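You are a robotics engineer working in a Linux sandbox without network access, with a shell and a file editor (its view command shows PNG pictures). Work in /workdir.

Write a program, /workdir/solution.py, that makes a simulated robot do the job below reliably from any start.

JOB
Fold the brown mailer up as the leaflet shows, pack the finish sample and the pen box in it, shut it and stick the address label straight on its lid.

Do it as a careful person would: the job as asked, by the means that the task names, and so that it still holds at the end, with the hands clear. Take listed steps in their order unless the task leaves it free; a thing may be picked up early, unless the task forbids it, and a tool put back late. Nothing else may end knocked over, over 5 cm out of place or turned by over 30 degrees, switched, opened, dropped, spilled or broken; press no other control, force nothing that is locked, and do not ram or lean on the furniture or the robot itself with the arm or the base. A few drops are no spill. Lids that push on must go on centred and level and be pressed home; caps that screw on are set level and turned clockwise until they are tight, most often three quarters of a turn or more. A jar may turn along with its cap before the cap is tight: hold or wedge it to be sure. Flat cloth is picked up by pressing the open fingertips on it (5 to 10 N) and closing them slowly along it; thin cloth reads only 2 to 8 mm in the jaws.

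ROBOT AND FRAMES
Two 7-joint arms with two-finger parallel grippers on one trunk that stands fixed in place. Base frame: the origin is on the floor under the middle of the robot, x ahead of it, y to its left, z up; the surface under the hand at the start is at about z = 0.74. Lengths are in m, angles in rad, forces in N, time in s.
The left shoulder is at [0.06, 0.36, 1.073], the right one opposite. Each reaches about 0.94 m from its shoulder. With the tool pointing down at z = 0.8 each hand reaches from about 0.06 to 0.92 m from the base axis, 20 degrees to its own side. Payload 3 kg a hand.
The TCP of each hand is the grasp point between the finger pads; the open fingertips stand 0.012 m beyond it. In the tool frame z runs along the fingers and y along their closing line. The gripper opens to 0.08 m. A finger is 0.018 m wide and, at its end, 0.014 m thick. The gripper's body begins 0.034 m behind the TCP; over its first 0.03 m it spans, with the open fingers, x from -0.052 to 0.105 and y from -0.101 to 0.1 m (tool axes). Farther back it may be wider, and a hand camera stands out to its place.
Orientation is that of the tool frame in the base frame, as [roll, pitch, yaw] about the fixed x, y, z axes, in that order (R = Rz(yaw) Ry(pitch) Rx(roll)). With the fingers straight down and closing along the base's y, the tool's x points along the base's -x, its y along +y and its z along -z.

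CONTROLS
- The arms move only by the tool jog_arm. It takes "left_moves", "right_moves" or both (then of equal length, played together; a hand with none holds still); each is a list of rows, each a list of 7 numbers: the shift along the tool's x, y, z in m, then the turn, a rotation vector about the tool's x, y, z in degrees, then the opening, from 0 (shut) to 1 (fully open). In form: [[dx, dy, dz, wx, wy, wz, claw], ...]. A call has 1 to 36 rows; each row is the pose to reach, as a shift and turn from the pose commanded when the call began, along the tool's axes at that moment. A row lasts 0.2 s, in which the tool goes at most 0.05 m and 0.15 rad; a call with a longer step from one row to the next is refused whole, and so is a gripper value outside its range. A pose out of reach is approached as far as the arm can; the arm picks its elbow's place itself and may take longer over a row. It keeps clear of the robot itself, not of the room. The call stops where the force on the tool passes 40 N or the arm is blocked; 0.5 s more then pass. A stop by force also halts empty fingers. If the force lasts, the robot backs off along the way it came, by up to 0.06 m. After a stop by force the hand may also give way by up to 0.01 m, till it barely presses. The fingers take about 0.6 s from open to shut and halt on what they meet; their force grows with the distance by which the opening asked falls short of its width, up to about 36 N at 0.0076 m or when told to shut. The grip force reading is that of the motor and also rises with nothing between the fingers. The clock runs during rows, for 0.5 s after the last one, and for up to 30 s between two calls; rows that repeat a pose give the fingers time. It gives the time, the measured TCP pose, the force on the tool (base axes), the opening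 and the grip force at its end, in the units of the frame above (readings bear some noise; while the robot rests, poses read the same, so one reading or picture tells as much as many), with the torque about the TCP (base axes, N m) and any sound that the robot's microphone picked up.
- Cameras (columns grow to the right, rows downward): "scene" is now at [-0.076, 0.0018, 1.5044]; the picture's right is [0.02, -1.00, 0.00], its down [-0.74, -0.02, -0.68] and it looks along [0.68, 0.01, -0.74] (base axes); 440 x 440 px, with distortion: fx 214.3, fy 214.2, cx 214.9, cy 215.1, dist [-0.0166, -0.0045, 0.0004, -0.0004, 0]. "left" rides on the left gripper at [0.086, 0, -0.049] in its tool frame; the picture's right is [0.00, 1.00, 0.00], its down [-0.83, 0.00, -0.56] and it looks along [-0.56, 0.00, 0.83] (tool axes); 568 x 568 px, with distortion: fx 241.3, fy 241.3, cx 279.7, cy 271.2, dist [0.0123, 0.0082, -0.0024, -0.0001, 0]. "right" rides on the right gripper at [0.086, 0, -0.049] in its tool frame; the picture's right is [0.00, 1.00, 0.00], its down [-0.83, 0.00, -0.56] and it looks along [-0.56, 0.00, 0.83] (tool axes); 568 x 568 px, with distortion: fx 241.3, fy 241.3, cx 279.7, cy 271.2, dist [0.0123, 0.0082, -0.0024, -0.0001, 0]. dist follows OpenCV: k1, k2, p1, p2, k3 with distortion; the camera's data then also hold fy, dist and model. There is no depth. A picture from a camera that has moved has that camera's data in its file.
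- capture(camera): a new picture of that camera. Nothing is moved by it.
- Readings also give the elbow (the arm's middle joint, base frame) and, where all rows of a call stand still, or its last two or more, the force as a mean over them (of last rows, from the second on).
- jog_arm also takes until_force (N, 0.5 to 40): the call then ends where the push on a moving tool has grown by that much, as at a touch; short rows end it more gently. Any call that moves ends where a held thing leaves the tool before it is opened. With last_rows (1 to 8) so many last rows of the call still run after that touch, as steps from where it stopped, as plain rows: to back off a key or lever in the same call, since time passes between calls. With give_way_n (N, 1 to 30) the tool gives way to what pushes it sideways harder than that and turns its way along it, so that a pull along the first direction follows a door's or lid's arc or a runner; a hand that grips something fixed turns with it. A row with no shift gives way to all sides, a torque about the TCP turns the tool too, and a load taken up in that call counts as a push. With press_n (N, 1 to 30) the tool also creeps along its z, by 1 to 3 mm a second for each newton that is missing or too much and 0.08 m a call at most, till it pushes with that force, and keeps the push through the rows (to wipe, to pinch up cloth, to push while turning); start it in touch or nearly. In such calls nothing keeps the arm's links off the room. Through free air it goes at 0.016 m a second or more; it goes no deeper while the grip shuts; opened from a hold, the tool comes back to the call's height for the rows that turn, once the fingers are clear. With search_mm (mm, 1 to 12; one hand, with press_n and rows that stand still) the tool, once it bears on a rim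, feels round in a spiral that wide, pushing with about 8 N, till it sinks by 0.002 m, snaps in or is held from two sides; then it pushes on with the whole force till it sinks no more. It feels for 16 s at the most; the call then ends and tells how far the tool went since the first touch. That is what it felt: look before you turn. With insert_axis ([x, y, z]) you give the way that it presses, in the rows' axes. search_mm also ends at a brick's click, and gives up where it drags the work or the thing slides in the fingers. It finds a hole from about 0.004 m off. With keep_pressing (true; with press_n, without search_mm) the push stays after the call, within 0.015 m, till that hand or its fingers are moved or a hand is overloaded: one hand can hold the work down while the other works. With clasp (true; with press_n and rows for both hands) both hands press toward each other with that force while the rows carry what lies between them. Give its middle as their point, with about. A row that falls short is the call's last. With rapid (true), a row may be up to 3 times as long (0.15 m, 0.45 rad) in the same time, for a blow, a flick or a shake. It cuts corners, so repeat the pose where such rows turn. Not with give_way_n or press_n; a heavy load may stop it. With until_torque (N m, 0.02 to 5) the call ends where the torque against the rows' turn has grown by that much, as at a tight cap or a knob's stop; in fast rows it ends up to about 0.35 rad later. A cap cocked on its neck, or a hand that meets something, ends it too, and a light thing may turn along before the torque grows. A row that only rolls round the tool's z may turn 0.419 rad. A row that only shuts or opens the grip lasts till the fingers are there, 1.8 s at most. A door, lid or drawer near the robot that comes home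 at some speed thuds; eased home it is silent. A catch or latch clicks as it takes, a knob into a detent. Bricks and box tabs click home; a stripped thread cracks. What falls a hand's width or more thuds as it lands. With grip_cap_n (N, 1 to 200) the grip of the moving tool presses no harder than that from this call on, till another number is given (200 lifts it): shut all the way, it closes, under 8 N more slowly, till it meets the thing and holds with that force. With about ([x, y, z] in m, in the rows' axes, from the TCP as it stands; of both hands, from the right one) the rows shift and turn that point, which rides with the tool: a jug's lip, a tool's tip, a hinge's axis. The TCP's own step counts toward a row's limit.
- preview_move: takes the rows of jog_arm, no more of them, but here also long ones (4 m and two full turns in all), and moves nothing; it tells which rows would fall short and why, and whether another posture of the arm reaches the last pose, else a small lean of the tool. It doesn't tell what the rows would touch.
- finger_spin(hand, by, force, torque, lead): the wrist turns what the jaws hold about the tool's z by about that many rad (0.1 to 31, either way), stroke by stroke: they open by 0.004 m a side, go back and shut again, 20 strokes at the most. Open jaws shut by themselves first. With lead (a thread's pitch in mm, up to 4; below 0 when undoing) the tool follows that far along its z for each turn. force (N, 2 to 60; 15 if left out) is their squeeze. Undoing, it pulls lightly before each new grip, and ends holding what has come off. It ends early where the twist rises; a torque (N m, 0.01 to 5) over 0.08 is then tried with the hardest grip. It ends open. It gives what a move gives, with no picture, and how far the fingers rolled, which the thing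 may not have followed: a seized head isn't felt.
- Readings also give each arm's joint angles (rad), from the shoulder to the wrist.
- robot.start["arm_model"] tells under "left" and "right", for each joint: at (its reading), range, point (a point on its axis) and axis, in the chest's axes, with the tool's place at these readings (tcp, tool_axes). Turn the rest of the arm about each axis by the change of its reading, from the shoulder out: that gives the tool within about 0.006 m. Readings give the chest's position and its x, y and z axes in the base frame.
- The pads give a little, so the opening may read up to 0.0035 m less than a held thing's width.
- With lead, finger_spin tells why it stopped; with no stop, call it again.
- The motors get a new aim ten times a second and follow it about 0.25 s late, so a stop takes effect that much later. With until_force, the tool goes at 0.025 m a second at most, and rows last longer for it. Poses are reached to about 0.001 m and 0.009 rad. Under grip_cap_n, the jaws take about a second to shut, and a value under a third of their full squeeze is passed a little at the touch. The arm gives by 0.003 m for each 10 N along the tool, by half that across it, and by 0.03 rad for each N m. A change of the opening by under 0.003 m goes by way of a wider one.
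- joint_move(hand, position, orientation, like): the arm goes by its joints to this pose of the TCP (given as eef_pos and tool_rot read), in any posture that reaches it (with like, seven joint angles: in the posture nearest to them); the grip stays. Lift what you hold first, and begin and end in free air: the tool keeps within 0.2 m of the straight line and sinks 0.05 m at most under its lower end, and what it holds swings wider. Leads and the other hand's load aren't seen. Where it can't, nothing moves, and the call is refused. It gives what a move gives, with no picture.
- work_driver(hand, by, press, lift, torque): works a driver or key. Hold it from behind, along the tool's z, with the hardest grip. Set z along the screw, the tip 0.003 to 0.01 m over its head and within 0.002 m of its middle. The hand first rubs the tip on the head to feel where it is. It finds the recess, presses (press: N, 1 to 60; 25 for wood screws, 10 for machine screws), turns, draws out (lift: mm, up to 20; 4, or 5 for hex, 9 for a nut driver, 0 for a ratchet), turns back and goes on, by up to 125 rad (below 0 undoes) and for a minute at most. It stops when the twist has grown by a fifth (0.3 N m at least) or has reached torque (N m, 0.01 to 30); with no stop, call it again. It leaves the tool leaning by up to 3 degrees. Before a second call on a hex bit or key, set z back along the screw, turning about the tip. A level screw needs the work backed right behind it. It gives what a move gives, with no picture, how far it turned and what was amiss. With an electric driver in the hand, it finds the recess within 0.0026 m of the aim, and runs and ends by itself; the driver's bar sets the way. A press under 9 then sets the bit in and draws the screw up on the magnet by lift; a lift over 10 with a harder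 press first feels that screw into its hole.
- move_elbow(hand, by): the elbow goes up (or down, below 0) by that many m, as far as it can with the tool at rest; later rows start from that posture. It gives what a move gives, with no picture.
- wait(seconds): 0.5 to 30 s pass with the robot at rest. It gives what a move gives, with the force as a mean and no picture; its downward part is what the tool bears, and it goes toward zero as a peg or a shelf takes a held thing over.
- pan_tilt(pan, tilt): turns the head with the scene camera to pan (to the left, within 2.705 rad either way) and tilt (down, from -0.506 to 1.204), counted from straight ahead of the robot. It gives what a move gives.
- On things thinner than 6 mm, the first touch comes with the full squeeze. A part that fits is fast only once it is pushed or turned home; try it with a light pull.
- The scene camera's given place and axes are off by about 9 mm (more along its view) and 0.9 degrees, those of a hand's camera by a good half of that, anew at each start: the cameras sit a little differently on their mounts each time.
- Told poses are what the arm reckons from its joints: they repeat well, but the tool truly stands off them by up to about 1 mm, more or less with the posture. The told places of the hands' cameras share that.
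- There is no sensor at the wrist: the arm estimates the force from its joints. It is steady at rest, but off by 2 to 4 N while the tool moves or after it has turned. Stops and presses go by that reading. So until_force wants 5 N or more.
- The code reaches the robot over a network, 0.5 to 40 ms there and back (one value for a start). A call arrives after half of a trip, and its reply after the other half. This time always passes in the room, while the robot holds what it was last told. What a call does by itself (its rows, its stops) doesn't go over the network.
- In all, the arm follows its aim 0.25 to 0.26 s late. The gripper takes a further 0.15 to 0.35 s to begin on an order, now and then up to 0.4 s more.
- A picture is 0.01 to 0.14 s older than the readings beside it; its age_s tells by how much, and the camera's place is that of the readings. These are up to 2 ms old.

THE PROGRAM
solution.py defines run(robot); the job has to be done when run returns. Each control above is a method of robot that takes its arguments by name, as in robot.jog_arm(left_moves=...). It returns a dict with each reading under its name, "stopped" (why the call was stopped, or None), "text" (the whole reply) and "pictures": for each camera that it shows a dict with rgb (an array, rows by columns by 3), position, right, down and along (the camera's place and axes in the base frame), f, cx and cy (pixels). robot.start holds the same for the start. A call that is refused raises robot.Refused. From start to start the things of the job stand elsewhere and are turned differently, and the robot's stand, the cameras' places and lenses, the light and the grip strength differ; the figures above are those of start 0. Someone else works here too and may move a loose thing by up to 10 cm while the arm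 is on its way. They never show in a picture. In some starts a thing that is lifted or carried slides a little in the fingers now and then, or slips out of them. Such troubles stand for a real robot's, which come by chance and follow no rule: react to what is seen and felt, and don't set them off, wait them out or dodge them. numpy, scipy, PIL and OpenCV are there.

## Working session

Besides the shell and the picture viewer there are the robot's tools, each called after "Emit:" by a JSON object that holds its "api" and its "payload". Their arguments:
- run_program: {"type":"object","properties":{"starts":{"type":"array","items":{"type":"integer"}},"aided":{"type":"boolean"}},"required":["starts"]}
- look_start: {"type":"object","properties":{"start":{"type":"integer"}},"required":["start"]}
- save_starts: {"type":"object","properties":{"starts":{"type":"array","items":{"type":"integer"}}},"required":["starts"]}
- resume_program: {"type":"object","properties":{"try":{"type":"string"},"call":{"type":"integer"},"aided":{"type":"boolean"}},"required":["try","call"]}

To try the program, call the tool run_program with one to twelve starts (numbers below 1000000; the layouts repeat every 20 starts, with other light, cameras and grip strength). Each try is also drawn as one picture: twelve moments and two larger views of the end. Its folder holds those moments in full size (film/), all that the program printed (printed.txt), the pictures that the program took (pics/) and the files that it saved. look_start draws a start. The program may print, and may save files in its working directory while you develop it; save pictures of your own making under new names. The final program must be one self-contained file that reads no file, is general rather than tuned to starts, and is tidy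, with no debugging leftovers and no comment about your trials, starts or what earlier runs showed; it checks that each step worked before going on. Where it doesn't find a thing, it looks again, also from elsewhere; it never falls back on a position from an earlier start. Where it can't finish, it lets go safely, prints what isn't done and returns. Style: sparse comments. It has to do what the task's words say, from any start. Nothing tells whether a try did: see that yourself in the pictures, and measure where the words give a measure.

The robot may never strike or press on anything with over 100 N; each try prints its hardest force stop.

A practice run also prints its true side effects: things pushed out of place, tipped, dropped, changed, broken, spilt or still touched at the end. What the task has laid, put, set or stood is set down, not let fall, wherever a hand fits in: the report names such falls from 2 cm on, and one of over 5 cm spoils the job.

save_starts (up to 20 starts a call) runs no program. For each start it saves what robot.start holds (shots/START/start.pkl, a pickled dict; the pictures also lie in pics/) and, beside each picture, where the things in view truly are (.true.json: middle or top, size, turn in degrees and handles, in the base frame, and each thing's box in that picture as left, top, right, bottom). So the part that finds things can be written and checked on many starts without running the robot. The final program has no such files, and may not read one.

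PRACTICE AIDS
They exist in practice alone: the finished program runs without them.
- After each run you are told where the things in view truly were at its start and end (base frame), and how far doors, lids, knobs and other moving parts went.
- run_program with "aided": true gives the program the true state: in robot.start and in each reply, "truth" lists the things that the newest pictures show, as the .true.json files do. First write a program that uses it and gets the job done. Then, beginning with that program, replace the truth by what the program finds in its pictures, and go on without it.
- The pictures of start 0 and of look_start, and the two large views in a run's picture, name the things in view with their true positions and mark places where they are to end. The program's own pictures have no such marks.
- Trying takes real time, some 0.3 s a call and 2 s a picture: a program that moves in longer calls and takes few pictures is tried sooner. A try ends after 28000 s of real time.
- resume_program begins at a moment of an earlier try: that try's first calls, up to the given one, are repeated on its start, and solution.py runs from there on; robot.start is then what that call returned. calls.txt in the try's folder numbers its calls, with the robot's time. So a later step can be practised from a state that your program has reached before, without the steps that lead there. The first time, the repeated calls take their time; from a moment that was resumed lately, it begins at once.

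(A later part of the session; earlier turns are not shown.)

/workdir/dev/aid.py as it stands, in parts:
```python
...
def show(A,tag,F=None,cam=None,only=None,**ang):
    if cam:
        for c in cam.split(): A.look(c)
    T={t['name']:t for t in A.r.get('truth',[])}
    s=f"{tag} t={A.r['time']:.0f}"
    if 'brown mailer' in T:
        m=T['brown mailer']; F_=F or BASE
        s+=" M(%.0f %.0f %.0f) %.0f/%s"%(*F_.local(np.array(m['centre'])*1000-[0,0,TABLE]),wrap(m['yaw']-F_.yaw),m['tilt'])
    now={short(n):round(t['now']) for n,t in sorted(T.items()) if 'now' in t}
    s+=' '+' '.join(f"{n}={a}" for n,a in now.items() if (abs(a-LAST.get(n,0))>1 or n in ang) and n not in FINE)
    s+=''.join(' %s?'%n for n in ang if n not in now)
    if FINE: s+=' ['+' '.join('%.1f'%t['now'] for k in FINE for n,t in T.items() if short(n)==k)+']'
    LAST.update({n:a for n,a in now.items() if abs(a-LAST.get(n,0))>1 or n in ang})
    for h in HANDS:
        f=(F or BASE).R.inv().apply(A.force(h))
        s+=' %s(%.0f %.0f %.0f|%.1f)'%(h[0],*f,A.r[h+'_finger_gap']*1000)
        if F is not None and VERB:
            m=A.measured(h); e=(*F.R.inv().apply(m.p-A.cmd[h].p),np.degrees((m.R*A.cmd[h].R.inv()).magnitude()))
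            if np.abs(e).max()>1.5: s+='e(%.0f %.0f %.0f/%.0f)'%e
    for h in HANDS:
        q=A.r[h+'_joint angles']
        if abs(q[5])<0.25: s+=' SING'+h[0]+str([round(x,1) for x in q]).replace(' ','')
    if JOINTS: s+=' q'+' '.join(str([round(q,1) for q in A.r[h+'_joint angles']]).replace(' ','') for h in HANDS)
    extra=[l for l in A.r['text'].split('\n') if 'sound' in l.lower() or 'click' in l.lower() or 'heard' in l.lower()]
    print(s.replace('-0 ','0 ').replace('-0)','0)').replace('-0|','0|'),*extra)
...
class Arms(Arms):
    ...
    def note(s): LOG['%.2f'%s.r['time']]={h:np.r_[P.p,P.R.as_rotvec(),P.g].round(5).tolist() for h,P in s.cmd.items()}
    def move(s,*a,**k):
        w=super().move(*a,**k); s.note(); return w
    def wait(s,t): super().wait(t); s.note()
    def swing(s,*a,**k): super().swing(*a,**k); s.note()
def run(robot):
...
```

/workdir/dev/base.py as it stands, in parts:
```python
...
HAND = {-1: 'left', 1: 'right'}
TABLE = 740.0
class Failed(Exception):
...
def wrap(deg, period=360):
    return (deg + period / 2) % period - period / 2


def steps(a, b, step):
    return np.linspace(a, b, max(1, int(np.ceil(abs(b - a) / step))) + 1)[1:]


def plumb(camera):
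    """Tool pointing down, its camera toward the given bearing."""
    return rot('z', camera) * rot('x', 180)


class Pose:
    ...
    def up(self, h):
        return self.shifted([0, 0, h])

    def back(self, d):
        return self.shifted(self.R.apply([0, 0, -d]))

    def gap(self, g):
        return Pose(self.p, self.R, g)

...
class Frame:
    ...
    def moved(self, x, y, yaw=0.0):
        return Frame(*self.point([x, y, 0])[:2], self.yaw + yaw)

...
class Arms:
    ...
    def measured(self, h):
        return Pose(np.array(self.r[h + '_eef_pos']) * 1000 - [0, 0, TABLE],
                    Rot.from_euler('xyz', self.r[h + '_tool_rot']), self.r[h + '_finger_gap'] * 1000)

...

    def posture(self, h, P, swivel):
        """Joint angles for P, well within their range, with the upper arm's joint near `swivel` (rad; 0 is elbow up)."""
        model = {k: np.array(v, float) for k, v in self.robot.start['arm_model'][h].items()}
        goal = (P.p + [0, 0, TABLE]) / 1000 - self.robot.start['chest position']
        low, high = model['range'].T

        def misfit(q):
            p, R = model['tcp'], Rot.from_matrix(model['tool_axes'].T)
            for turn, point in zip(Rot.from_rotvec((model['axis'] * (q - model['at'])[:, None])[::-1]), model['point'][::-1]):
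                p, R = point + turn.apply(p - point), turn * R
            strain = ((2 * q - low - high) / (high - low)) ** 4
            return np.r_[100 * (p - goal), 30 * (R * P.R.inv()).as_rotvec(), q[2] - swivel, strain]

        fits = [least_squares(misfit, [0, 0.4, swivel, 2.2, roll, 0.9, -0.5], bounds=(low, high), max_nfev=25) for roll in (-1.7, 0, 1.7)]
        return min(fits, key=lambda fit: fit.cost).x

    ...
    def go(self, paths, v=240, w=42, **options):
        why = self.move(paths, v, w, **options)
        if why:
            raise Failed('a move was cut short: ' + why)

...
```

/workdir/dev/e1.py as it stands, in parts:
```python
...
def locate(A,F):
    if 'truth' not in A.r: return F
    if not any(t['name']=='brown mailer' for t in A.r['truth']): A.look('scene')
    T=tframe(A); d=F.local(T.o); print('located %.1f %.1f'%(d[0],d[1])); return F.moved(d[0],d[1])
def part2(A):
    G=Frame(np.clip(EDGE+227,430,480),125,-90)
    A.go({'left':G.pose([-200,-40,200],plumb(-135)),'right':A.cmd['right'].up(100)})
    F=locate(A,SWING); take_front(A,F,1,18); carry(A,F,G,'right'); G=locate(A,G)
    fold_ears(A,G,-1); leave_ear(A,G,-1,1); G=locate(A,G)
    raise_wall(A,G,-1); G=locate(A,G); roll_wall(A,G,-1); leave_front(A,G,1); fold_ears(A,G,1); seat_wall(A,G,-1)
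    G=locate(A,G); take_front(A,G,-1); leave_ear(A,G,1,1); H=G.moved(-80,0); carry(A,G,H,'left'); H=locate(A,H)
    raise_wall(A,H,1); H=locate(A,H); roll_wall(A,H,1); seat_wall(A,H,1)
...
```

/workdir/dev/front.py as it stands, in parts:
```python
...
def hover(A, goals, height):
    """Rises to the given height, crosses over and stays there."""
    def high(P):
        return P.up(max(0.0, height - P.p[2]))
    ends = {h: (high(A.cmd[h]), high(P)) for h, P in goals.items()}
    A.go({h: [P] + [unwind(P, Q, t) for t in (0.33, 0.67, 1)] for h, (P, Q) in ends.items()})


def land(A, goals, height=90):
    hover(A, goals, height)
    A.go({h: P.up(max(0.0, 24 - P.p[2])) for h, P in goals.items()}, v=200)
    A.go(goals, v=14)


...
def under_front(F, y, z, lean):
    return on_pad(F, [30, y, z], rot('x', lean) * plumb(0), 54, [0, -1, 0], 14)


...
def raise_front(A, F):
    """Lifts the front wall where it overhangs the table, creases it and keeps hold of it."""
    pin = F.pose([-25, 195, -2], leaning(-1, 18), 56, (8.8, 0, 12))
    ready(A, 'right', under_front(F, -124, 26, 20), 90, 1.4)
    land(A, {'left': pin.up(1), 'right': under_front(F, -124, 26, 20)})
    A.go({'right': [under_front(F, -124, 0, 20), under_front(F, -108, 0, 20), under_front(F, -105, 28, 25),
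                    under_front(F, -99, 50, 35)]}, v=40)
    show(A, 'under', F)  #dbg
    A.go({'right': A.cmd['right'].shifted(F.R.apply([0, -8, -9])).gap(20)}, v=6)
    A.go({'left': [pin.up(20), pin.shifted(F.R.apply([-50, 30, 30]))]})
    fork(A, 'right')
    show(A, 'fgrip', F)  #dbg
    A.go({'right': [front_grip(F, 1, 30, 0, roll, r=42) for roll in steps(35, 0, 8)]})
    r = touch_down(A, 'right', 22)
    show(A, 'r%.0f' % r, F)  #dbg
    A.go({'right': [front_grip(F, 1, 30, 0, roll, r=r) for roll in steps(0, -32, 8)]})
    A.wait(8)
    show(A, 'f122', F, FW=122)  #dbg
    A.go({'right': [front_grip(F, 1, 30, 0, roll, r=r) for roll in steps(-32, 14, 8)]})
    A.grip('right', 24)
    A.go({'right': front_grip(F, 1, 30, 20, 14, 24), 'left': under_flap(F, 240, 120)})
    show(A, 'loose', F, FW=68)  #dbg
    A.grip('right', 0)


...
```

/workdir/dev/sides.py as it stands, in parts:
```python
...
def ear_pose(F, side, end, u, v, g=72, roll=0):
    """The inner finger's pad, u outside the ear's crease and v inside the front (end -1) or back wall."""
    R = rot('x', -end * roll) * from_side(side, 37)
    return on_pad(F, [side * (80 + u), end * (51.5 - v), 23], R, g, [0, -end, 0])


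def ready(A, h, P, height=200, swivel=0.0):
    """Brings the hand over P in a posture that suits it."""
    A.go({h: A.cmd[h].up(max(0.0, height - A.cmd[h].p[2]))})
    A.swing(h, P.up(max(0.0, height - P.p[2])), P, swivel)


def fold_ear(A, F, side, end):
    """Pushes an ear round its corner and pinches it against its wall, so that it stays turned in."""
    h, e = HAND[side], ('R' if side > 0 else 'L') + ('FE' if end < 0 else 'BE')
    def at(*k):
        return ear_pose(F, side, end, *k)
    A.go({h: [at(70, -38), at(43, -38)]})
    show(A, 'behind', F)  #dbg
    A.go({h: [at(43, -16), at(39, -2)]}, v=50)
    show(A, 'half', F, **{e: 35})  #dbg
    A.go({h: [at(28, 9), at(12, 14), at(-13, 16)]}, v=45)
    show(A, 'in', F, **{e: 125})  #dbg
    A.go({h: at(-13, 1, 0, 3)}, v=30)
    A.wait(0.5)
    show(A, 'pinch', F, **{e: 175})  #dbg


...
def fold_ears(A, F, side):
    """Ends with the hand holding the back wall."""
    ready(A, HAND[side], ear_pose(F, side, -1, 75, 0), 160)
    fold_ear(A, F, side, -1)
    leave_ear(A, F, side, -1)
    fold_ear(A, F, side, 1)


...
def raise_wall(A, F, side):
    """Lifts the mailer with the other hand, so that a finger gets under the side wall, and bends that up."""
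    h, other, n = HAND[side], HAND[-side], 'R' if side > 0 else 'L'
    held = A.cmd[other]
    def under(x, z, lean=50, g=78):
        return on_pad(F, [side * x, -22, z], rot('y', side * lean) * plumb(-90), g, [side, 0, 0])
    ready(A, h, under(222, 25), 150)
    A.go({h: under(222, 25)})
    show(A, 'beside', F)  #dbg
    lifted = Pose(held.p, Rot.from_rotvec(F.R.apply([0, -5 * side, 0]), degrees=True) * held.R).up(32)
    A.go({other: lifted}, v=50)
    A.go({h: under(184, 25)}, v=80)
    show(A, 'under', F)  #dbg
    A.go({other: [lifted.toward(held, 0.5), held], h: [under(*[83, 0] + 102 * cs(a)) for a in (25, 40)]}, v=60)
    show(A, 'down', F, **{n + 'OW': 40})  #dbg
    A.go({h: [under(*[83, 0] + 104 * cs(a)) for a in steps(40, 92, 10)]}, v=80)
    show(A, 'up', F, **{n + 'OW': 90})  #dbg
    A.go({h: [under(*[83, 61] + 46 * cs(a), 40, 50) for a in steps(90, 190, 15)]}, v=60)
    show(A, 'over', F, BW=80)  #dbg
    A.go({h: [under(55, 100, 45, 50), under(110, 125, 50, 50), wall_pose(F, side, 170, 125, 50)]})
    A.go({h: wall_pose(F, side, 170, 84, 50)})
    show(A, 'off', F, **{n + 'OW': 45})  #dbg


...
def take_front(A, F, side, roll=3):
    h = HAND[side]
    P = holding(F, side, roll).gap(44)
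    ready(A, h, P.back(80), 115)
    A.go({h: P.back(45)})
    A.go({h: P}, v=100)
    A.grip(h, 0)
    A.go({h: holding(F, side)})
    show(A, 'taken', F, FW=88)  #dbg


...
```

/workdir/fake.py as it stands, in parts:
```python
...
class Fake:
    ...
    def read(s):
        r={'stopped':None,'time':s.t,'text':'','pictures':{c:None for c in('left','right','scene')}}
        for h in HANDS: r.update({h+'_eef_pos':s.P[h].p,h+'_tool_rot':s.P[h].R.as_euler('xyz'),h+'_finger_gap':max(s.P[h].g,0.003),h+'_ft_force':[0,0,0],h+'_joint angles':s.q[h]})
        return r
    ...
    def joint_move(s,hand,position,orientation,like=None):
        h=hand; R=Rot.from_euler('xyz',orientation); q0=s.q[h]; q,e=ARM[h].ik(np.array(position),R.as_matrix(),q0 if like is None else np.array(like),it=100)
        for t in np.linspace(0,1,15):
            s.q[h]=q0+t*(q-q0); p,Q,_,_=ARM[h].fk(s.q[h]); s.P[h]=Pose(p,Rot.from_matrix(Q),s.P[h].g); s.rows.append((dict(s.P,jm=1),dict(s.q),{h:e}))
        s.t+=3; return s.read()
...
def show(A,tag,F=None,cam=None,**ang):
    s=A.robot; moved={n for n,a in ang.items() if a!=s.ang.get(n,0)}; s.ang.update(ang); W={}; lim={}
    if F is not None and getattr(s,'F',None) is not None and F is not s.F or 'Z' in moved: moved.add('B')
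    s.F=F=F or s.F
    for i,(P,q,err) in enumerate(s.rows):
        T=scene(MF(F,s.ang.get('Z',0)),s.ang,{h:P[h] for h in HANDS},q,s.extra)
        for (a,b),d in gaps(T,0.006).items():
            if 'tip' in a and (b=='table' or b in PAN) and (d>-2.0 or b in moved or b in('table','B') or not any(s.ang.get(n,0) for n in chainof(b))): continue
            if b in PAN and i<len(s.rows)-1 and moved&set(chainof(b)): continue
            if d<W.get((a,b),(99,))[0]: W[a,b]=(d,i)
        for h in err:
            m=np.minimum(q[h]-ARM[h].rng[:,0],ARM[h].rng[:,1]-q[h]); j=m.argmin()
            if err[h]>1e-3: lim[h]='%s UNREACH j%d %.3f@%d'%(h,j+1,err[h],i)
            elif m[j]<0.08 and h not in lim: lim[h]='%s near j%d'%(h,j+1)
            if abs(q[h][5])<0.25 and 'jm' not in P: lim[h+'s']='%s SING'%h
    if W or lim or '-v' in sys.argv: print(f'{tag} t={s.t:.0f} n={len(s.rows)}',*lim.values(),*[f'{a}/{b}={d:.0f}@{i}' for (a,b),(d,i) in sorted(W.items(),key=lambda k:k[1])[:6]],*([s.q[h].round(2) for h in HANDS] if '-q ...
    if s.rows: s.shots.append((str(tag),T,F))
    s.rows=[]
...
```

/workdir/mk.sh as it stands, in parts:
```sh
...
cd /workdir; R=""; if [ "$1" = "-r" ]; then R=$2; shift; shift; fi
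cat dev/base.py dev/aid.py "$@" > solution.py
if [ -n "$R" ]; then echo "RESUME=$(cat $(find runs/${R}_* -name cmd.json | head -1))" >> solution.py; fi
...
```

```bash
cd /workdir && python - <<'E'
s=open('dev/base.py').read()
a=s.index("    def posture"); b=s.index("    def move(")
s=s[:a]+'''    def posture(self, h, swivel):
        """The arm's joint angles for its present pose with the upper arm's joint at `swivel` (rad; 0 is elbow up)."""
        model = {k: np.array(v, float) for k, v in self.robot.start['arm_model'][h].items()}

        def tool(q):
            p, R = model['tcp'], Rot.identity()
            for turn, point in zip(Rot.from_rotvec((model['axis'] * (q - model['at'])[:, None])[::-1]), model['point'][::-1]):
                p, R = point + turn.apply(p - point), turn * R
            return p, R

        def misfit(q):
            p, R = tool(q)
            return np.r_[100 * (p - place), 30 * (R * axes.inv()).as_rotvec(), q[2] - swivel]

        now = np.array(self.r[h + '_joint angles'])
        place, axes = tool(now)
        return least_squares(misfit, now, max_nfev=25).x

    def swivel(self, h, angle):
        """Swings the elbow round in small steps, so that the hand stays where it is."""
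        P, now = self.cmd[h], self.r[h + '_joint angles'][2]
        for step in steps(now, angle, 0.55):
            self.r = self.robot.joint_move(hand=h, position=((P.p + [0, 0, TABLE]) / 1000).tolist(),
                                           orientation=P.R.as_euler('xyz').tolist(), like=self.posture(h, step).tolist())
            if self.r['stopped']:
                self.cmd[h] = self.measured(h).gap(P.g)
                raise Failed('a move was cut short: ' + self.r['stopped'])

'''+s[b:]
open('dev/base.py','w').write(s)
s=open('dev/aid.py').read()
s=s.replace("def swing(s,*a,**k): super().swing(*a,**k)","def swivel(s,*a,**k): super().swivel(*a,**k)")
open('dev/aid.py','w').write(s)
s=open('dev/sides.py').read()
a=s.index("def ready"); b=s.index("def fold_ear(")
s=s[:a]+s[b:]
s=s.replace("ready(A, HAND[side], ear_pose(F, side, -1, 75, 0), 160)","hover(A, {HAND[side]: ear_pose(F, side, -1, 75, 0)}, 110)")
s=s.replace("ready(A, h, under(222, 25), 150)","hover(A, {h: under(222, 25)}, 110)")
s=s.replace("ready(A, h, P.back(80), 115)","hover(A, {h: P.back(80)}, 115)\n    A.swivel(h, -0.2 * side)")
open('dev/sides.py','w').write(s)
s=open('dev/front.py').read()
s=s.replace("""    ready(A, 'right', under_front(F, -124, 26, 20), 90, 1.4)
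    land(A, {'left': pin.up(1), 'right': under_front(F, -124, 26, 20)})
""","""    goals = {'left': pin.up(1), 'right': under_front(F, -124, 26, 20)}
    hover(A, goals, 90)
    A.swivel('right', 1.3)
    land(A, goals)
""")
open('dev/front.py','w').write(s)
s=open('dev/e1.py').read()
s=s.replace("'right':A.cmd['right'].up(100)})","'right':A.cmd['right'].up(100)}); A.go({'right':Pose(A.cmd['right'].p,plumb(-90),44)}); A.swivel('right',-0.2)")
s=s.replace("return F.moved(d[0],d[1])","\n    if abs(wrap(T.yaw-F.yaw))>5 or abs(d[:2]).max()>15: raise Failed('lost')\n    return F.moved(d[0],d[1])")
open('dev/e1.py','w').write(s)
s=open('fake.py').read()
s=s.replace("<0.25 and","<0.15 and")
open('fake.py','w').write(s)
s=open('dev/aid.py').read()
s=s.replace("abs(q[5])<0.25","abs(q[5])<0.15")
open('dev/aid.py','w').write(s)
E
./mk.sh -r 047 dev/drag.py dev/front.py dev/sides.py dev/e1.py && python fake.py 243 469 0 -q -v 2>&1 | sed 's/ *\[/[/g; s/  */ /g' | cut -c1-200
```

```text
under t=16 n=67 r.fin+/table=-1@58[ 0.15 0.58 0.37 2.33 0.58 0.15 -1.69][ 0.18 0.63 1.07 2.49 -1.67 1.07 0.99]
fgrip t=20 n=15[ 0.06 0.5 0.33 2.32 0.55 0.27 -1.75][ 0.23 0.63 1.03 2.49 -1.67 1.06 1.02]
r28 t=22 n=5[ 0.06 0.5 0.33 2.32 0.55 0.27 -1.75][-0.15 0.81 1.11 2.41 -1.24 0.75 0.36]
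f122 t=31 n=4[ 0.06 0.5 0.33 2.32 0.55 0.27 -1.75][-0.28 1.17 1.12 2.19 -0.79 0.97 -0.17]
loose t=35 n=12[ 0.35 0.61 0.11 1.71 0.2 1.38 -1.21][-0.03 0.63 0.93 2.5 -2.07 0.43 1.11]
tipped t=38 n=9 r.tip+/FW=-8@8 r.fin+/FW=-1@8[ 0.36 0.59 0.12 1.81 0.21 1.31 -1.21][ 0. 0.7 1.01 2.56 -2.1 0.55 1.22]
in t=41 n=8 r.tip+/FW=-8@0 r.fin+/FW=-1@0[ 0.38 0.66 0.12 1.9 0.22 1.14 -1.23][ 0. 0.7 1.01 2.56 -2.1 0.55 1.22]
shut t=43 n=4 r.tip+/FW=-7@0 r.fin+/FW=-5@0[ 0.38 0.66 0.12 1.9 0.22 1.14 -1.23][-0.08 0.72 0.97 2.53 -1.88 0.32 0.97]
r23 t=45 n=5[ 0.62 0.4 -0.01 2.41 0.01 0.33 -0.97][-0.08 0.72 0.97 2.53 -1.88 0.32 0.97]
flap t=47 n=5 r.fin+/FW=5@4[ 0.39 0.6 0.13 2.03 0.19 0.95 -1.2 ][-0.08 0.72 0.97 2.53 -1.88 0.33 0.97]
(45, 50, -8, 0.4) t=49 n=8[ 0.25 0.48 0.1 1.91 0.3 1.38 -1.18][-0.27 0.89 1. 2.43 -1.19 0.37 -0.06]
(86, 68, 3, 0.9) t=51 n=7[ 0.29 0.14 0.08 2.26 0.31 1.04 -0.96][-0.3 0.97 1. 2.25 -1.19 0.45 -0.47]
(42, 56, 2, 1) t=53 n=8[ 0.14 0.58 0.01 1.74 0.35 1.33 -1.1 ][-0.31 1.01 1.02 2.19 -1.1 0.52 -0.63]
relaxed t=55 n=3 r.tip-/FW=-3@2 r.fin-/FW=5@2[ 0.14 0.58 0.01 1.74 0.35 1.33 -1.1 ][-0.13 0.82 0.77 2.22 -1.7 0.16 -0.05]
held t=59 n=15 right SING[ 0.14 0.58 0.01 1.74 0.35 1.33 -1.1 ][-0.35 0.99 0.86 2.04 -0.95 0.61 -0.95]
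b100 t=62 n=10[ 0.38 -0. 0.09 2.45 0.16 0.78 -0.73][-0.35 0.99 0.86 2.04 -0.95 0.61 -0.95]
b153 t=64 n=9 l.fin+/TF=-5@8[ 0.47 0.1 0.44 2.65 -1.22 0.7 0.92][-0.35 0.99 0.86 2.04 -0.95 0.61 -0.95]
b84 t=76 n=10 l.fin-/TF=1@9[ 0.31 0.06 0.08 2.36 0.11 0.78 -0.76][-0.35 0.99 0.86 2.04 -0.95 0.61 -0.95]
bfree t=78 n=3[ 0.31 -0.03 0.08 2.32 0.1 0.93 -0.75][-0.35 0.99 0.86 2.04 -0.95 0.61 -0.95]
taken t=101 n=97 r.tip-/FW=-9@95 r.fin-/FW=-1@95[ 0.13 -0.34 -0.04 2.78 -0.02 0.7 -0.67][ 1.06 0.49 -0.23 2.21 1.13 0.54 -2.22]
carried t=103 n=6[ 0.13 -0.34 -0.04 2.78 -0.02 0.7 -0.67][ 1.12 0.51 -0.18 2.21 1.4 0.29 -1.93]
behind t=108 n=22[ 0.16 0.34 -0.18 2.77 1.53 0.99 0.05][ 1.12 0.51 -0.18 2.21 1.4 0.29 -1.93]
half t=109 n=5[ 0.16 0.37 -0.17 2.68 1.51 0.99 0.12][ 1.12 0.51 -0.18 2.21 1.4 0.29 -1.93]
in t=111 n=7[ 0.23 0.39 -0.09 2.62 1.63 0.94 0.16][ 1.12 0.51 -0.18 2.21 1.4 0.29 -1.93]
pinch t=113 n=4 l.tip+/FW=-3@3 l.fin+/FW=5@3 l.fin+/LFE=5@3[ 0.22 0.41 -0.09 2.58 1.64 0.94 0.13][ 1.12 0.51 -0.18 2.21 1.4 0.29 -1.93]
free t=116 n=8[ 0.11 0.4 -0.21 2.63 1.41 1.02 0.14][ 1.12 0.51 -0.18 2.21 1.4 0.29 -1.93]
behind t=117 n=6[ 0.13 0.67 -0.17 2.05 1.32 1.09 0.49][ 1.12 0.51 -0.18 2.21 1.4 0.29 -1.93]
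half t=119 n=5 l.cam/LLW=-7@4[ 0.13 0.61 -0.16 2.17 1.35 1.06 0.43][ 1.12 0.51 -0.18 2.21 1.4 0.29 -1.93]
in t=121 n=7 l.cam/LLW=-13@1 l.cam/L=-5@5 l.stalk/LLW=-2@6 l.body/LLW=2@6 l.cam/TF=5@6[ 0.19 0.58 -0.1 2.22 1.44 0.98 0.42][ 1.12 0.51 -0.18 2.21 1.4 0.29 -1.93]
pinch t=123 n=4 l.tip-/BW=-10@3 l.fin-/BW=-3@3 l.fin-/LBE=-3@3 l.cam/LLW=-2@0 l.cam/L=-1@0 l.stalk/LLW=2@0[ 0.19 0.55 -0.1 2.27 1.42 0.99 0.45][ 1.12 0.51 -0.18 2.21 1.4 0.29 -1.93]
free t=127 n=16 l.cam/LLW=-8@2 l.stalk/LLW=0@2 l.cam/L=2@1 l.body/LLW=3@0[ 0.08 0.39 -0.19 2.63 1.4 1.01 0.14][ 1.12 0.51 -0.18 2.21 1.4 0.29 -1.93]
beside t=131 n=15[ 0.01 0.34 -0.22 2.52 1.2 1.02 -1.26][ 1.12 0.51 -0.18 2.21 1.4 0.29 -1.93]
under t=133 n=7[ 0.06 0.33 -0.17 2.54 1.29 0.98 -1.25][ 1.09 0.42 -0.17 2.25 1.48 0.33 -2.03]
down t=135 n=5[ 0.1 0.19 -0.15 2.6 1.26 0.97 -1.13][ 1.12 0.51 -0.18 2.21 1.39 0.29 -1.93]
up t=136 n=6 l.tip+/LIW=-5@5[ 0.22 0.07 -0.04 2.62 1.37 0.88 -0.99][ 1.12 0.51 -0.18 2.21 1.39 0.29 -1.93]
over t=139 n=8 l.body/LIW=-39@7 l.fin+/LIW=-15@3 l.tip+/LIW=-12@1 l.sbox/LIW=-3@7 l.fin+/LWT=-2@7 l.fin+/LOW=3@7[ 0.32 0.25 0.05 2.54 1.5 0.63 -1.02][ 1.12 0.51 -0.18 2.21 1.39 0.29 -1.93]
off t=141 n=7 l.tip-/LIW=-3@6[ 0.05 0.23 -0.19 2.57 1.21 1. -1.18][ 1.12 0.51 -0.18 2.21 1.39 0.29 -1.93]
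rolled t=145 n=20 l.body/LIW=-37@12 l.fin+/LIW=-9@11 l.tip+/LIW=-6@8 l.tip+/LWT=-5@9 l.body/r.sbox=-1@19 l.fin+/LWT=0@11[ 0.81 0.35 -0.32 2.61 0.5 0.23 0.03][ 1.12 0.51 -0.18 2.21 1.39 0.29 -1.93]
pinch t=148 n=9 l.body/LIW=-10@0 l.tip-/LFE=-5@8 l.tip+/LFE=-5@0 r.tip-/FW=-4@0 l.body/r.sbox=-0@0 l.fin-/LFE=0@8[ 0.85 0.31 -0.37 2.62 0.47 0.25 0.04][ 1.12 0.51 -0.18 2.21 1.39 0.29 -1.93]
behind t=156 n=32 l.body/LIW=-6@0 l.tip-/LFE=-5@0 l.fin-/LFE=0@0 l.body/r.sbox=5@0[ 0.85 0.31 -0.37 2.62 0.47 0.25 0.04][ 0.92 0.43 -0.18 2.53 2.19 0.87 0.24]
half t=158 n=5 l.body/LIW=-6@0 l.tip-/LFE=-5@0 l.fin-/LFE=0@0[ 0.85 0.31 -0.37 2.62 0.47 0.25 0.04][ 0.88 0.47 -0.19 2.45 2.11 0.86 0.3 ]
in t=159 n=7 l.body/LIW=-6@0 l.tip-/LFE=-5@0 l.fin-/LFE=0@0[ 0.85 0.31 -0.37 2.62 0.47 0.25 0.04][ 0.9 0.54 -0.14 2.31 2.12 0.79 0.37]
pinch t=161 n=4 l.body/LIW=-6@0 l.tip-/LFE=-5@0 r.tip-/FW=-3@3 l.fin-/LFE=0@0[ 0.85 0.31 -0.37 2.62 0.47 0.25 0.04][ 0.88 0.56 -0.14 2.27 2.12 0.78 0.33]
free t=164 n=8 l.body/LIW=-6@0 l.tip-/LFE=-5@0 l.fin-/LFE=0@0[ 0.85 0.31 -0.37 2.62 0.47 0.25 0.04][ 0.78 0.47 -0.18 2.47 2.02 0.88 0.29]
behind t=166 n=6 l.body/LIW=-6@0 l.tip-/LFE=-5@0 l.fin-/LFE=0@0[ 0.85 0.31 -0.37 2.62 0.47 0.25 0.04][ 0.66 0.77 -0.25 1.89 1.69 0.94 0.66]
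half t=167 n=5 l.body/LIW=-6@0 l.tip-/LFE=-5@0 l.fin-/LFE=0@0 r.cam/RLW=0@4[ 0.85 0.31 -0.37 2.62 0.47 0.25 0.04][ 0.67 0.71 -0.21 1.99 1.74 0.9 0.59]
in t=169 n=7 r.cam/RLW=-14@2 r.cam/L=-12@6 r.stalk/RLW=-8@6 l.body/LIW=-6@0 l.tip-/LFE=-5@0 l.fin-/LFE=0@0[ 0.85 0.31 -0.37 2.62 0.47 0.25 0.04][ 0.72 0.72 -0.14 1.95 1.8 0.82 0.61]
pinch t=171 n=4 r.tip+/BW=-8@3 r.cam/RLW=-8@0 r.cam/L=-8@0 l.body/LIW=-6@0 l.tip-/LFE=-5@0 r.stalk/RLW=-4@0[ 0.85 0.31 -0.37 2.62 0.47 0.25 0.04][ 0.71 0.7 -0.12 2. 1.79 0.82 0.65]
z2.0 t=175 n=18 l.body/LIW=-31@17 l.body/LFE=-10@17 l.tip+/LOW=-9@17 r.tip+/BW=-8@0 r.tip+/RBE=-8@0 l.tip-/LFE=-5@10[ 0.76 0.43 -0.25 2.58 0.62 0.18 -0.08][ 0.71 0.7 -0.12 2. 1.79 0.82 0.65]
seated t=177 n=5 l.body/LFE=-10@0 r.tip+/BW=-8@0 r.tip+/RBE=-8@0 l.tip-/LFE=-5@0 l.sbox/LBE=-2@0 r.fin+/BW=-1@0[ 0.98 0.24 -0.52 2.65 0.39 0.31 0.1 ][ 0.71 0.7 -0.12 2. 1.79 0.82 0.65]
taken t=190 n=49 r.tip+/BW=-8@0 r.tip+/RBE=-8@0 r.fin+/BW=-1@0 r.fin+/RBE=-1@0 r.body/RLW=3@0 r.cam/RLW=3@0[ 0.24 0.24 0.25 2.64 1.43 0.3 -2.5 ][ 0.71 0.7 -0.12 2. 1.79 0.82 0.65]
free t=194 n=16 r.cam/RLW=-14@2 r.stalk/RLW=-7@2 r.cam/L=-3@1 r.body/RLW=3@0 l.fin+/LIW=6@0[ 0.24 0.24 0.25 2.64 1.43 0.3 -2.5 ][ 0.66 0.46 -0.07 2.46 2.01 0.84 0.26]
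carried t=196 n=6 l.fin+/LIW=6@5[ 0.12 0.19 0.14 2.71 1.32 0.38 -2.59][ 0.66 0.46 -0.07 2.46 2.01 0.84 0.26]
beside t=200 n=15 l.fin+/LIW=6@0[ 0.12 0.19 0.14 2.71 1.32 0.38 -2.59][ 0.72 0.45 -0.09 2.32 1.87 0.74 -1.08]
under t=202 n=7[ 0.09 0.07 0.11 2.75 1.24 0.51 -2.54][ 0.75 0.49 -0.06 2.25 1.9 0.69 -1.05]
down t=203 n=5 l.fin+/LIW=6@4[ 0.12 0.19 0.14 2.71 1.32 0.38 -2.59][ 0.77 0.41 -0.04 2.24 1.84 0.64 -0.93]
up t=205 n=6 r.tip-/RIW=-5@5 l.fin+/LIW=6@0[ 0.12 0.19 0.14 2.71 1.32 0.38 -2.59][ 0.85 0.44 0.02 2.08 1.77 0.52 -0.73]
over t=207 n=8 r.body/RIW=-39@7 r.fin-/RIW=-15@3 r.tip-/RIW=-12@1 r.sbox/RIW=-3@7 r.fin-/RWT=-2@7 r.fin-/RFE=0@7[ 0.12 0.19 0.14 2.71 1.32 0.38 -2.59][ 0.92 0.64 0.04 1.91 1.57 0.36 -0.52]
off t=210 n=7 r.tip+/RIW=-3@6 l.fin+/LIW=6@0[ 0.12 0.19 0.14 2.71 1.32 0.38 -2.59][ 0.69 0.4 -0.01 2.3 1.83 0.67 -1. ]
rolled t=214 n=20 r.body/RIW=-37@12 r.fin-/RIW=-9@11 r.tip-/RIW=-6@8 r.tip-/RWT=-5@9 l.sbox/r.body=-1@19 r.fin-/ROW=0@12[ 0.12 0.19 0.14 2.71 1.32 0.38 -2.59][ 1.35 0.76 -0.46 1.87 0.53 0.64 0.56]
pinch t=216 n=9 r.body/RIW=-10@0 r.tip+/RFE=-5@8 r.tip-/RFE=-5@0 l.tip+/FW=-4@0 l.sbox/r.body=-0@0 r.fin-/RFE=0@3[ 0.12 0.19 0.14 2.71 1.32 0.38 -2.59][ 1.35 0.72 -0.46 1.9 0.52 0.64 0.56]
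z2.0 t=221 n=18 r.body/RIW=-31@17 r.body/RFE=-10@17 r.tip-/ROW=-9@17 r.tip+/RFE=-5@16 l.tip+/FW=-4@0 r.sbox/RBE=-2@17[ 0.12 0.19 0.14 2.71 1.32 0.38 -2.59][ 1.32 0.79 -0.42 1.87 0.55 0.59 0.55]
seated t=223 n=5 r.body/RFE=-10@0 r.tip+/RFE=-5@0 l.tip+/FW=-4@0 r.sbox/RBE=-2@0 r.fin+/RFE=3@0 l.fin+/FW=4@0[ 0.12 0.19 0.14 2.71 1.32 0.38 -2.59][ 1.37 0.67 -0.48 1.92 0.48 0.67 0.59]
total 223
```

Emit:
{"api": "resume_program", "payload": {"try": "047_start16", "call": 21, "aided": true}}

```text
start 16: the program ran to its end; ended at 240 s after 115 calls; force stops 1, the hardest at 47 N; side effects: parcel back is still touched; parcel lid is still touched; parcel right dust is still touched; parcel right back ear is still touched; parcel left inner is still touched; picture: runs/061_start16/film.png
truly, at the start (base frame, m): brown mailer middle [0.455, 0.114, 0.741], turned -66.0 degrees; finish sample middle [0.369, 0.372, 0.748], turned 56.0 degrees; brown mailer inside top [0.458, 0.116, 0.743], turned -66.0 degrees; pen box middle [0.522, 0.359, 0.748], turned -124.0 degrees; address label middle [0.426, -0.245, 0.815], turned -100.0 degrees; leaflet middle [0.815, 0.008, 0.873], turned -94.0 degrees; brown mailer left lid wing middle [0.563, 0.265, 0.741], turned to 0.0 degrees (shut 90.0, open 0.0); brown mailer left back ear middle [0.485, 0.24, 0.741], turned to 0.0 degrees (shut 90.0, open 0.0); brown mailer right inner wall middle [0.528, -0.048, 0.741], turned to -0.0 degrees (shut 90.0, open 0.0); brown mailer left inner wall middle [0.382, 0.276, 0.741], turned to -0.0 degrees (shut 90.0, open 0.0); brown mailer right back ear middle [0.569, 0.053, 0.741], turned to 0.0 degrees (shut 90.0, open 0.0); brown mailer right wall top middle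 [0.514, -0.019, 0.741], turned to -0.0 degrees (shut 90.0, open 0.0); brown mailer right lid wing middle [0.64, 0.094, 0.741], turned to 0.0 degrees (shut 90.0, open 0.0); brown mailer left wall top middle [0.395, 0.247, 0.741], turned to -0.0 degrees (shut 90.0, open 0.0); brown mailer right outer wall middle [0.501, 0.011, 0.741], turned to -0.0 degrees (shut 90.0, open 0.0); brown mailer left outer wall middle [0.408, 0.217, 0.741], turned to -0.0 degrees (shut 90.0, open 0.0)
truly, at the end (base frame, m): brown mailer middle [0.475, 0.129, 0.743], turned -94.0 degrees; finish sample middle [0.6, 0.481, 0.748], turned 56.0 degrees; brown mailer inside top [0.479, 0.128, 0.745], turned -94.0 degrees; address label middle [0.426, -0.245, 0.815], turned -100.0 degrees; brown mailer right back ear middle [0.52, 0.068, 0.773], turned to 172.0 degrees (shut 90.0, open 0.0); brown mailer left front ear middle [0.439, 0.204, 0.775], turned to 111.0 degrees (shut 90.0, open 0.0); brown mailer right outer wall middle [0.467, 0.016, 0.746], turned to 0.6 degrees (shut 90.0, open 0.0); brown mailer left inner wall middle [0.48, 0.211, 0.802], turned to 82.0 degrees (shut 90.0, open 0.0); brown mailer front wall middle [0.414, 0.133, 0.771], turned to 71.7 degrees (shut 90.0, open 0.0); brown mailer back wall middle [0.527, 0.125, 0.773], turned to 87.6 degrees (shut 90.0, open 0.0); brown mailer left wall top middle [0.482, 0.24, 0.797], turned to 33.8 degrees (shut 90.0, open 0.0); brown mailer right lid wing middle [0.514, 0.034, 0.854], turned to 1.5 degrees (shut 90.0, open 0.0); brown mailer left outer wall middle [0.481, 0.226, 0.768], turned to 61.8 degrees (shut 90.0, open 0.0); brown mailer right front ear middle [0.43, 0.054, 0.778], turned to 94.0 degrees (shut 90.0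, open 0.0); brown mailer right inner wall middle [0.463, -0.049, 0.748], turned to 0.4 degrees (shut 90.0, open 0.0); brown mailer lid middle [0.521, 0.127, 0.852], turned to 10.4 degrees (shut 90.0, open 0.0)
truly, parts that move: brown mailer left lid wing turns from 90 (shut) to 0 (open) degrees: 0 at the start, 0 to 2.7 on the way, 1.4 at the end; brown mailer left back ear turns from 90 (shut) to 0 (open) degrees: 0 at the start, -1.1 to 172 on the way, 90 at the end; brown mailer right inner wall turns from 90 (shut) to 0 (open) degrees: -0 at the start, -0 to 1.2 on the way, 0.4 at the end; brown mailer left inner wall turns from 90 (shut) to 0 (open) degrees: -0 at the start, -0 to 121.2 on the way, 82 at the end; brown mailer right back ear turns from 90 (shut) to 0 (open) degrees: 0 at the start, -7.8 to 172 on the way, 172 at the end; brown mailer right wall top turns from 90 (shut) to 0 (open) degrees: -0 at the start, -0.5 to 0.9 on the way, 0.6 at the end; brown mailer right lid wing turns from 90 (shut) to 0 (open) degrees: 0 at the start, 0 to 2.6 on the way, 1.5 at the end; brown mailer left wall top turns from 90 (shut) to 0 (open) degrees: -0 at the start, -0 to 71.3 on the way, 33.8 at the end
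6) r(1 1 0|2.6)
half t=160 M(1 1 2) 0/0 LFE=19 l(-4 -8 2|71.6) r(2 3 -1|2.6)
in t=162 M(-1 0 2) 0/0 BW=76 LFE=137 l(-3 -4 4|71.9) r(2 0 0|2.6) SINGl[-1.2,1.0,1.1,2.7,0.5,0.1,0.8]
pinch t=164 M(0 1 2) -1/0 LFE=172 l(-1 -7 4|4.0) r(0 1 0|2.6) SINGl[-1.2,1.0,1.1,2.7,0.5,0.1,0.8]
free t=167 M(0 0 2) 0/0 LFE=95 l(-1 -6 4|72.3) r(1 1 -1|2.6)
behind t=169 M(0 0 2) 0/0  l(-2 -4 5|72.3) r(2 1 -1|2.6)
half t=171 M(0 -1 2) 0/0 BW=86 LBE=21 l(-4 -4 4|71.9) r(3 0 -1|2.6)
in t=173 M(0 1 2) -1/0 LBE=133 l(-5 -5 3|72.3) r(3 2 -1|2.6)
pinch t=175 M(0 0 2) 0/0 LBE=172 LLW=3 L=11 l(-3 -4 4|4.0) r(3 0 -1|2.6)
free t=180 M(-1 0 2) 0/0 BW=81 LBE? l(-2 -4 4|71.9) r(1 0 0|2.6)
located -1.0 0.0
beside t=184 M(1 0 2) 0/0 BW=78 l(-1 -4 4|78.2) r(2 0 0|2.6)
under t=186 M(-5 -2 25) 0/16 FW=72 LBE=94 ROW=2 l(-4 -4 3|78.2) r(1 -1 0|2.6)
down t=187 M(1 1 2) 0/1 FW=87 LIW=6 LOW=33 LWT=6 l(-3 -4 3|78.2) r(2 0 1|2.6)
up t=189 M(1 0 2) 0/0 LOW=88 L=5 l(-3 -2 2|78.2) r(1 0 2|2.6)
over t=191 M(2 0 1) 0/0 BW=76 LBE=97 LIW=57 LOW=91 LWT=68 l(-4 -3 14|49.2)e(0 1 2/0) r(3 0 0|2.6) SINGl[-1.0,0.8,1.1,2.7,-0.1,0.1,0.1]
off t=194 M(1 0 2) 0/0 LBE=88 LIW=26 LOW=46 LWT=33 l(-1 -4 5|0.0) r(0 1 0|2.6)
located 1.0 -0.0
rolled t=199 M(-1 0 2) 0/0 BW=76 FW=87 LFE=92 LIW=98 LLW=1 LOW=89 LWT=58 l(0 -4 4|27.7) r(0 0 0|2.6)
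pinch t=201 M(-4 0 6) 0/3 BW=77 FW=87 LFE=90 LIW=113 LWT=56 l(5 -4 -2|15.2) r(-2 1 2|2.6)
behind t=211 M(0 -1 11) 0/0 BW=79 FW=82 LBE=90 LIW=121 LWT=58 l(0 -3 2|8.9) r(2 -1 -9|71.6)
half t=212 M(-1 1 10) 1/1 RFE=21 l(-2 -1 2|8.9) r(3 -2 -7|71.6)
in t=214 M(-1 -2 10) 0/1 LWT=60 RFE=132 l(-1 -4 2|8.9) r(3 1 -8|71.9)
pinch t=217 M(-3 -1 7) 2/4 RFE=172 l(-4 -3 2|9.2)e(-2 1 -0/1) r(6 -1 -7|3.6)
free t=220 M(-1 -3 9) 0/4 LIW=119 RFE=94 l(-3 -4 4|8.9) r(1 -1 -8|71.6)
behind t=222 M(-1 -3 9) 0/4  l(-1 -4 3|8.9) r(2 -1 -8|71.6)
half t=223 M(-1 -4 8) -1/4 RBE=21 l(-3 -4 2|8.9) r(3 2 -8|71.3)
in t=225 M(-1 -3 9) 0/3 RBE=135 RLW=2 l(-4 -4 2|8.9) r(4 1 -6|71.6)
pinch t=227 M(-3 0 8) -1/4 RBE=172 l(-4 -3 -1|9.2) r(5 1 -4|4.0)e(2 1 1/1)
STOP 231.0 stopped in row 17 (left hand): the force on the tool changed by as much as was asked; the  [] []
z17.5 t=231 M(-1 0 4) -1/1 BW=87 LIW=109 LWT=71 FW? l(-1 -1 5|9.2) r(4 -1 -8|3.6)
seated t=234 M(-3 3 4) -3/1 LFE=87 LIW=72 LOW=52 LWT=37 l(0 -1 0|36.3) r(3 0 -7|3.6)
located -3.0 3.0
STOP 240.3 stopped in row 3 (left hand): the force on the tool passed its limit at 47 N (the readings [] []
FAILED a move was cut short: stopped in row 3 (left hand): the force on the t
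```

```bash
cd /workdir && sed -n '19,48p' runs/061*/printed.txt | cut -c1-150
```

```text
b153 t=120 M(0 -2 2) 1/0 L=18 RBE=-3 TF=-30 BW? l(1 4 2|2.6)e(0 2 0/0) r(2 -3 18|58.1)e(-1 1 8/1)
b84 t=133 M(0 -1 5) 1/0 BW=79 L=5 RBE=-1 ROW=-2 TF=0 l(-4 -2 3|2.6)e(-2 -1 -0/1) r(3 -4 20|58.1)e(-1 1 8/0)
bfree t=135 M(0 -1 2) 1/0 BW=78 l(-1 -2 2|50.2) r(2 -2 19|58.1)e(-1 1 8/0)
located 0.4 -1.4
taken t=151 M(0 0 2) 0/0 FW=87 ROW=0 l(-2 -3 2|0.0) r(1 -2 1|2.6)
carried t=153 M(0 1 2) 0/0  l(-1 -4 1|0.0) r(2 1 0|2.6)
located 0.0 1.0
behind t=158 M(-1 0 2) 0/0  l(-3 -6 6|71.6) r(1 1 0|2.6)
half t=160 M(1 1 2) 0/0 LFE=19 l(-4 -8 2|71.6) r(2 3 -1|2.6)
in t=162 M(-1 0 2) 0/0 BW=76 LFE=137 l(-3 -4 4|71.9) r(2 0 0|2.6) SINGl[-1.2,1.0,1.1,2.7,0.5,0.1,0.8]
pinch t=164 M(0 1 2) -1/0 LFE=172 l(-1 -7 4|4.0) r(0 1 0|2.6) SINGl[-1.2,1.0,1.1,2.7,0.5,0.1,0.8]
free t=167 M(0 0 2) 0/0 LFE=95 l(-1 -6 4|72.3) r(1 1 -1|2.6)
behind t=169 M(0 0 2) 0/0  l(-2 -4 5|72.3) r(2 1 -1|2.6)
half t=171 M(0 -1 2) 0/0 BW=86 LBE=21 l(-4 -4 4|71.9) r(3 0 -1|2.6)
in t=173 M(0 1 2) -1/0 LBE=133 l(-5 -5 3|72.3) r(3 2 -1|2.6)
pinch t=175 M(0 0 2) 0/0 LBE=172 LLW=3 L=11 l(-3 -4 4|4.0) r(3 0 -1|2.6)
free t=180 M(-1 0 2) 0/0 BW=81 LBE? l(-2 -4 4|71.9) r(1 0 0|2.6)
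located -1.0 0.0
beside t=184 M(1 0 2) 0/0 BW=78 l(-1 -4 4|78.2) r(2 0 0|2.6)
under t=186 M(-5 -2 25) 0/16 FW=72 LBE=94 ROW=2 l(-4 -4 3|78.2) r(1 -1 0|2.6)
down t=187 M(1 1 2) 0/1 FW=87 LIW=6 LOW=33 LWT=6 l(-3 -4 3|78.2) r(2 0 1|2.6)
up t=189 M(1 0 2) 0/0 LOW=88 L=5 l(-3 -2 2|78.2) r(1 0 2|2.6)
over t=191 M(2 0 1) 0/0 BW=76 LBE=97 LIW=57 LOW=91 LWT=68 l(-4 -3 14|49.2)e(0 1 2/0) r(3 0 0|2.6) SINGl[-1.0,0.8,1.1,2.7,-0.1,0.1,0.1]
off t=194 M(1 0 2) 0/0 LBE=88 LIW=26 LOW=46 LWT=33 l(-1 -4 5|0.0) r(0 1 0|2.6)
located 1.0 -0.0
rolled t=199 M(-1 0 2) 0/0 BW=76 FW=87 LFE=92 LIW=98 LLW=1 LOW=89 LWT=58 l(0 -4 4|27.7) r(0 0 0|2.6)
pinch t=201 M(-4 0 6) 0/3 BW=77 FW=87 LFE=90 LIW=113 LWT=56 l(5 -4 -2|15.2) r(-2 1 2|2.6)
behind t=211 M(0 -1 11) 0/0 BW=79 FW=82 LBE=90 LIW=121 LWT=58 l(0 -3 2|8.9) r(2 -1 -9|71.6)
half t=212 M(-1 1 10) 1/1 RFE=21 l(-2 -1 2|8.9) r(3 -2 -7|71.6)
in t=214 M(-1 -2 10) 0/1 LWT=60 RFE=132 l(-1 -4 2|8.9) r(3 1 -8|71.9)
```

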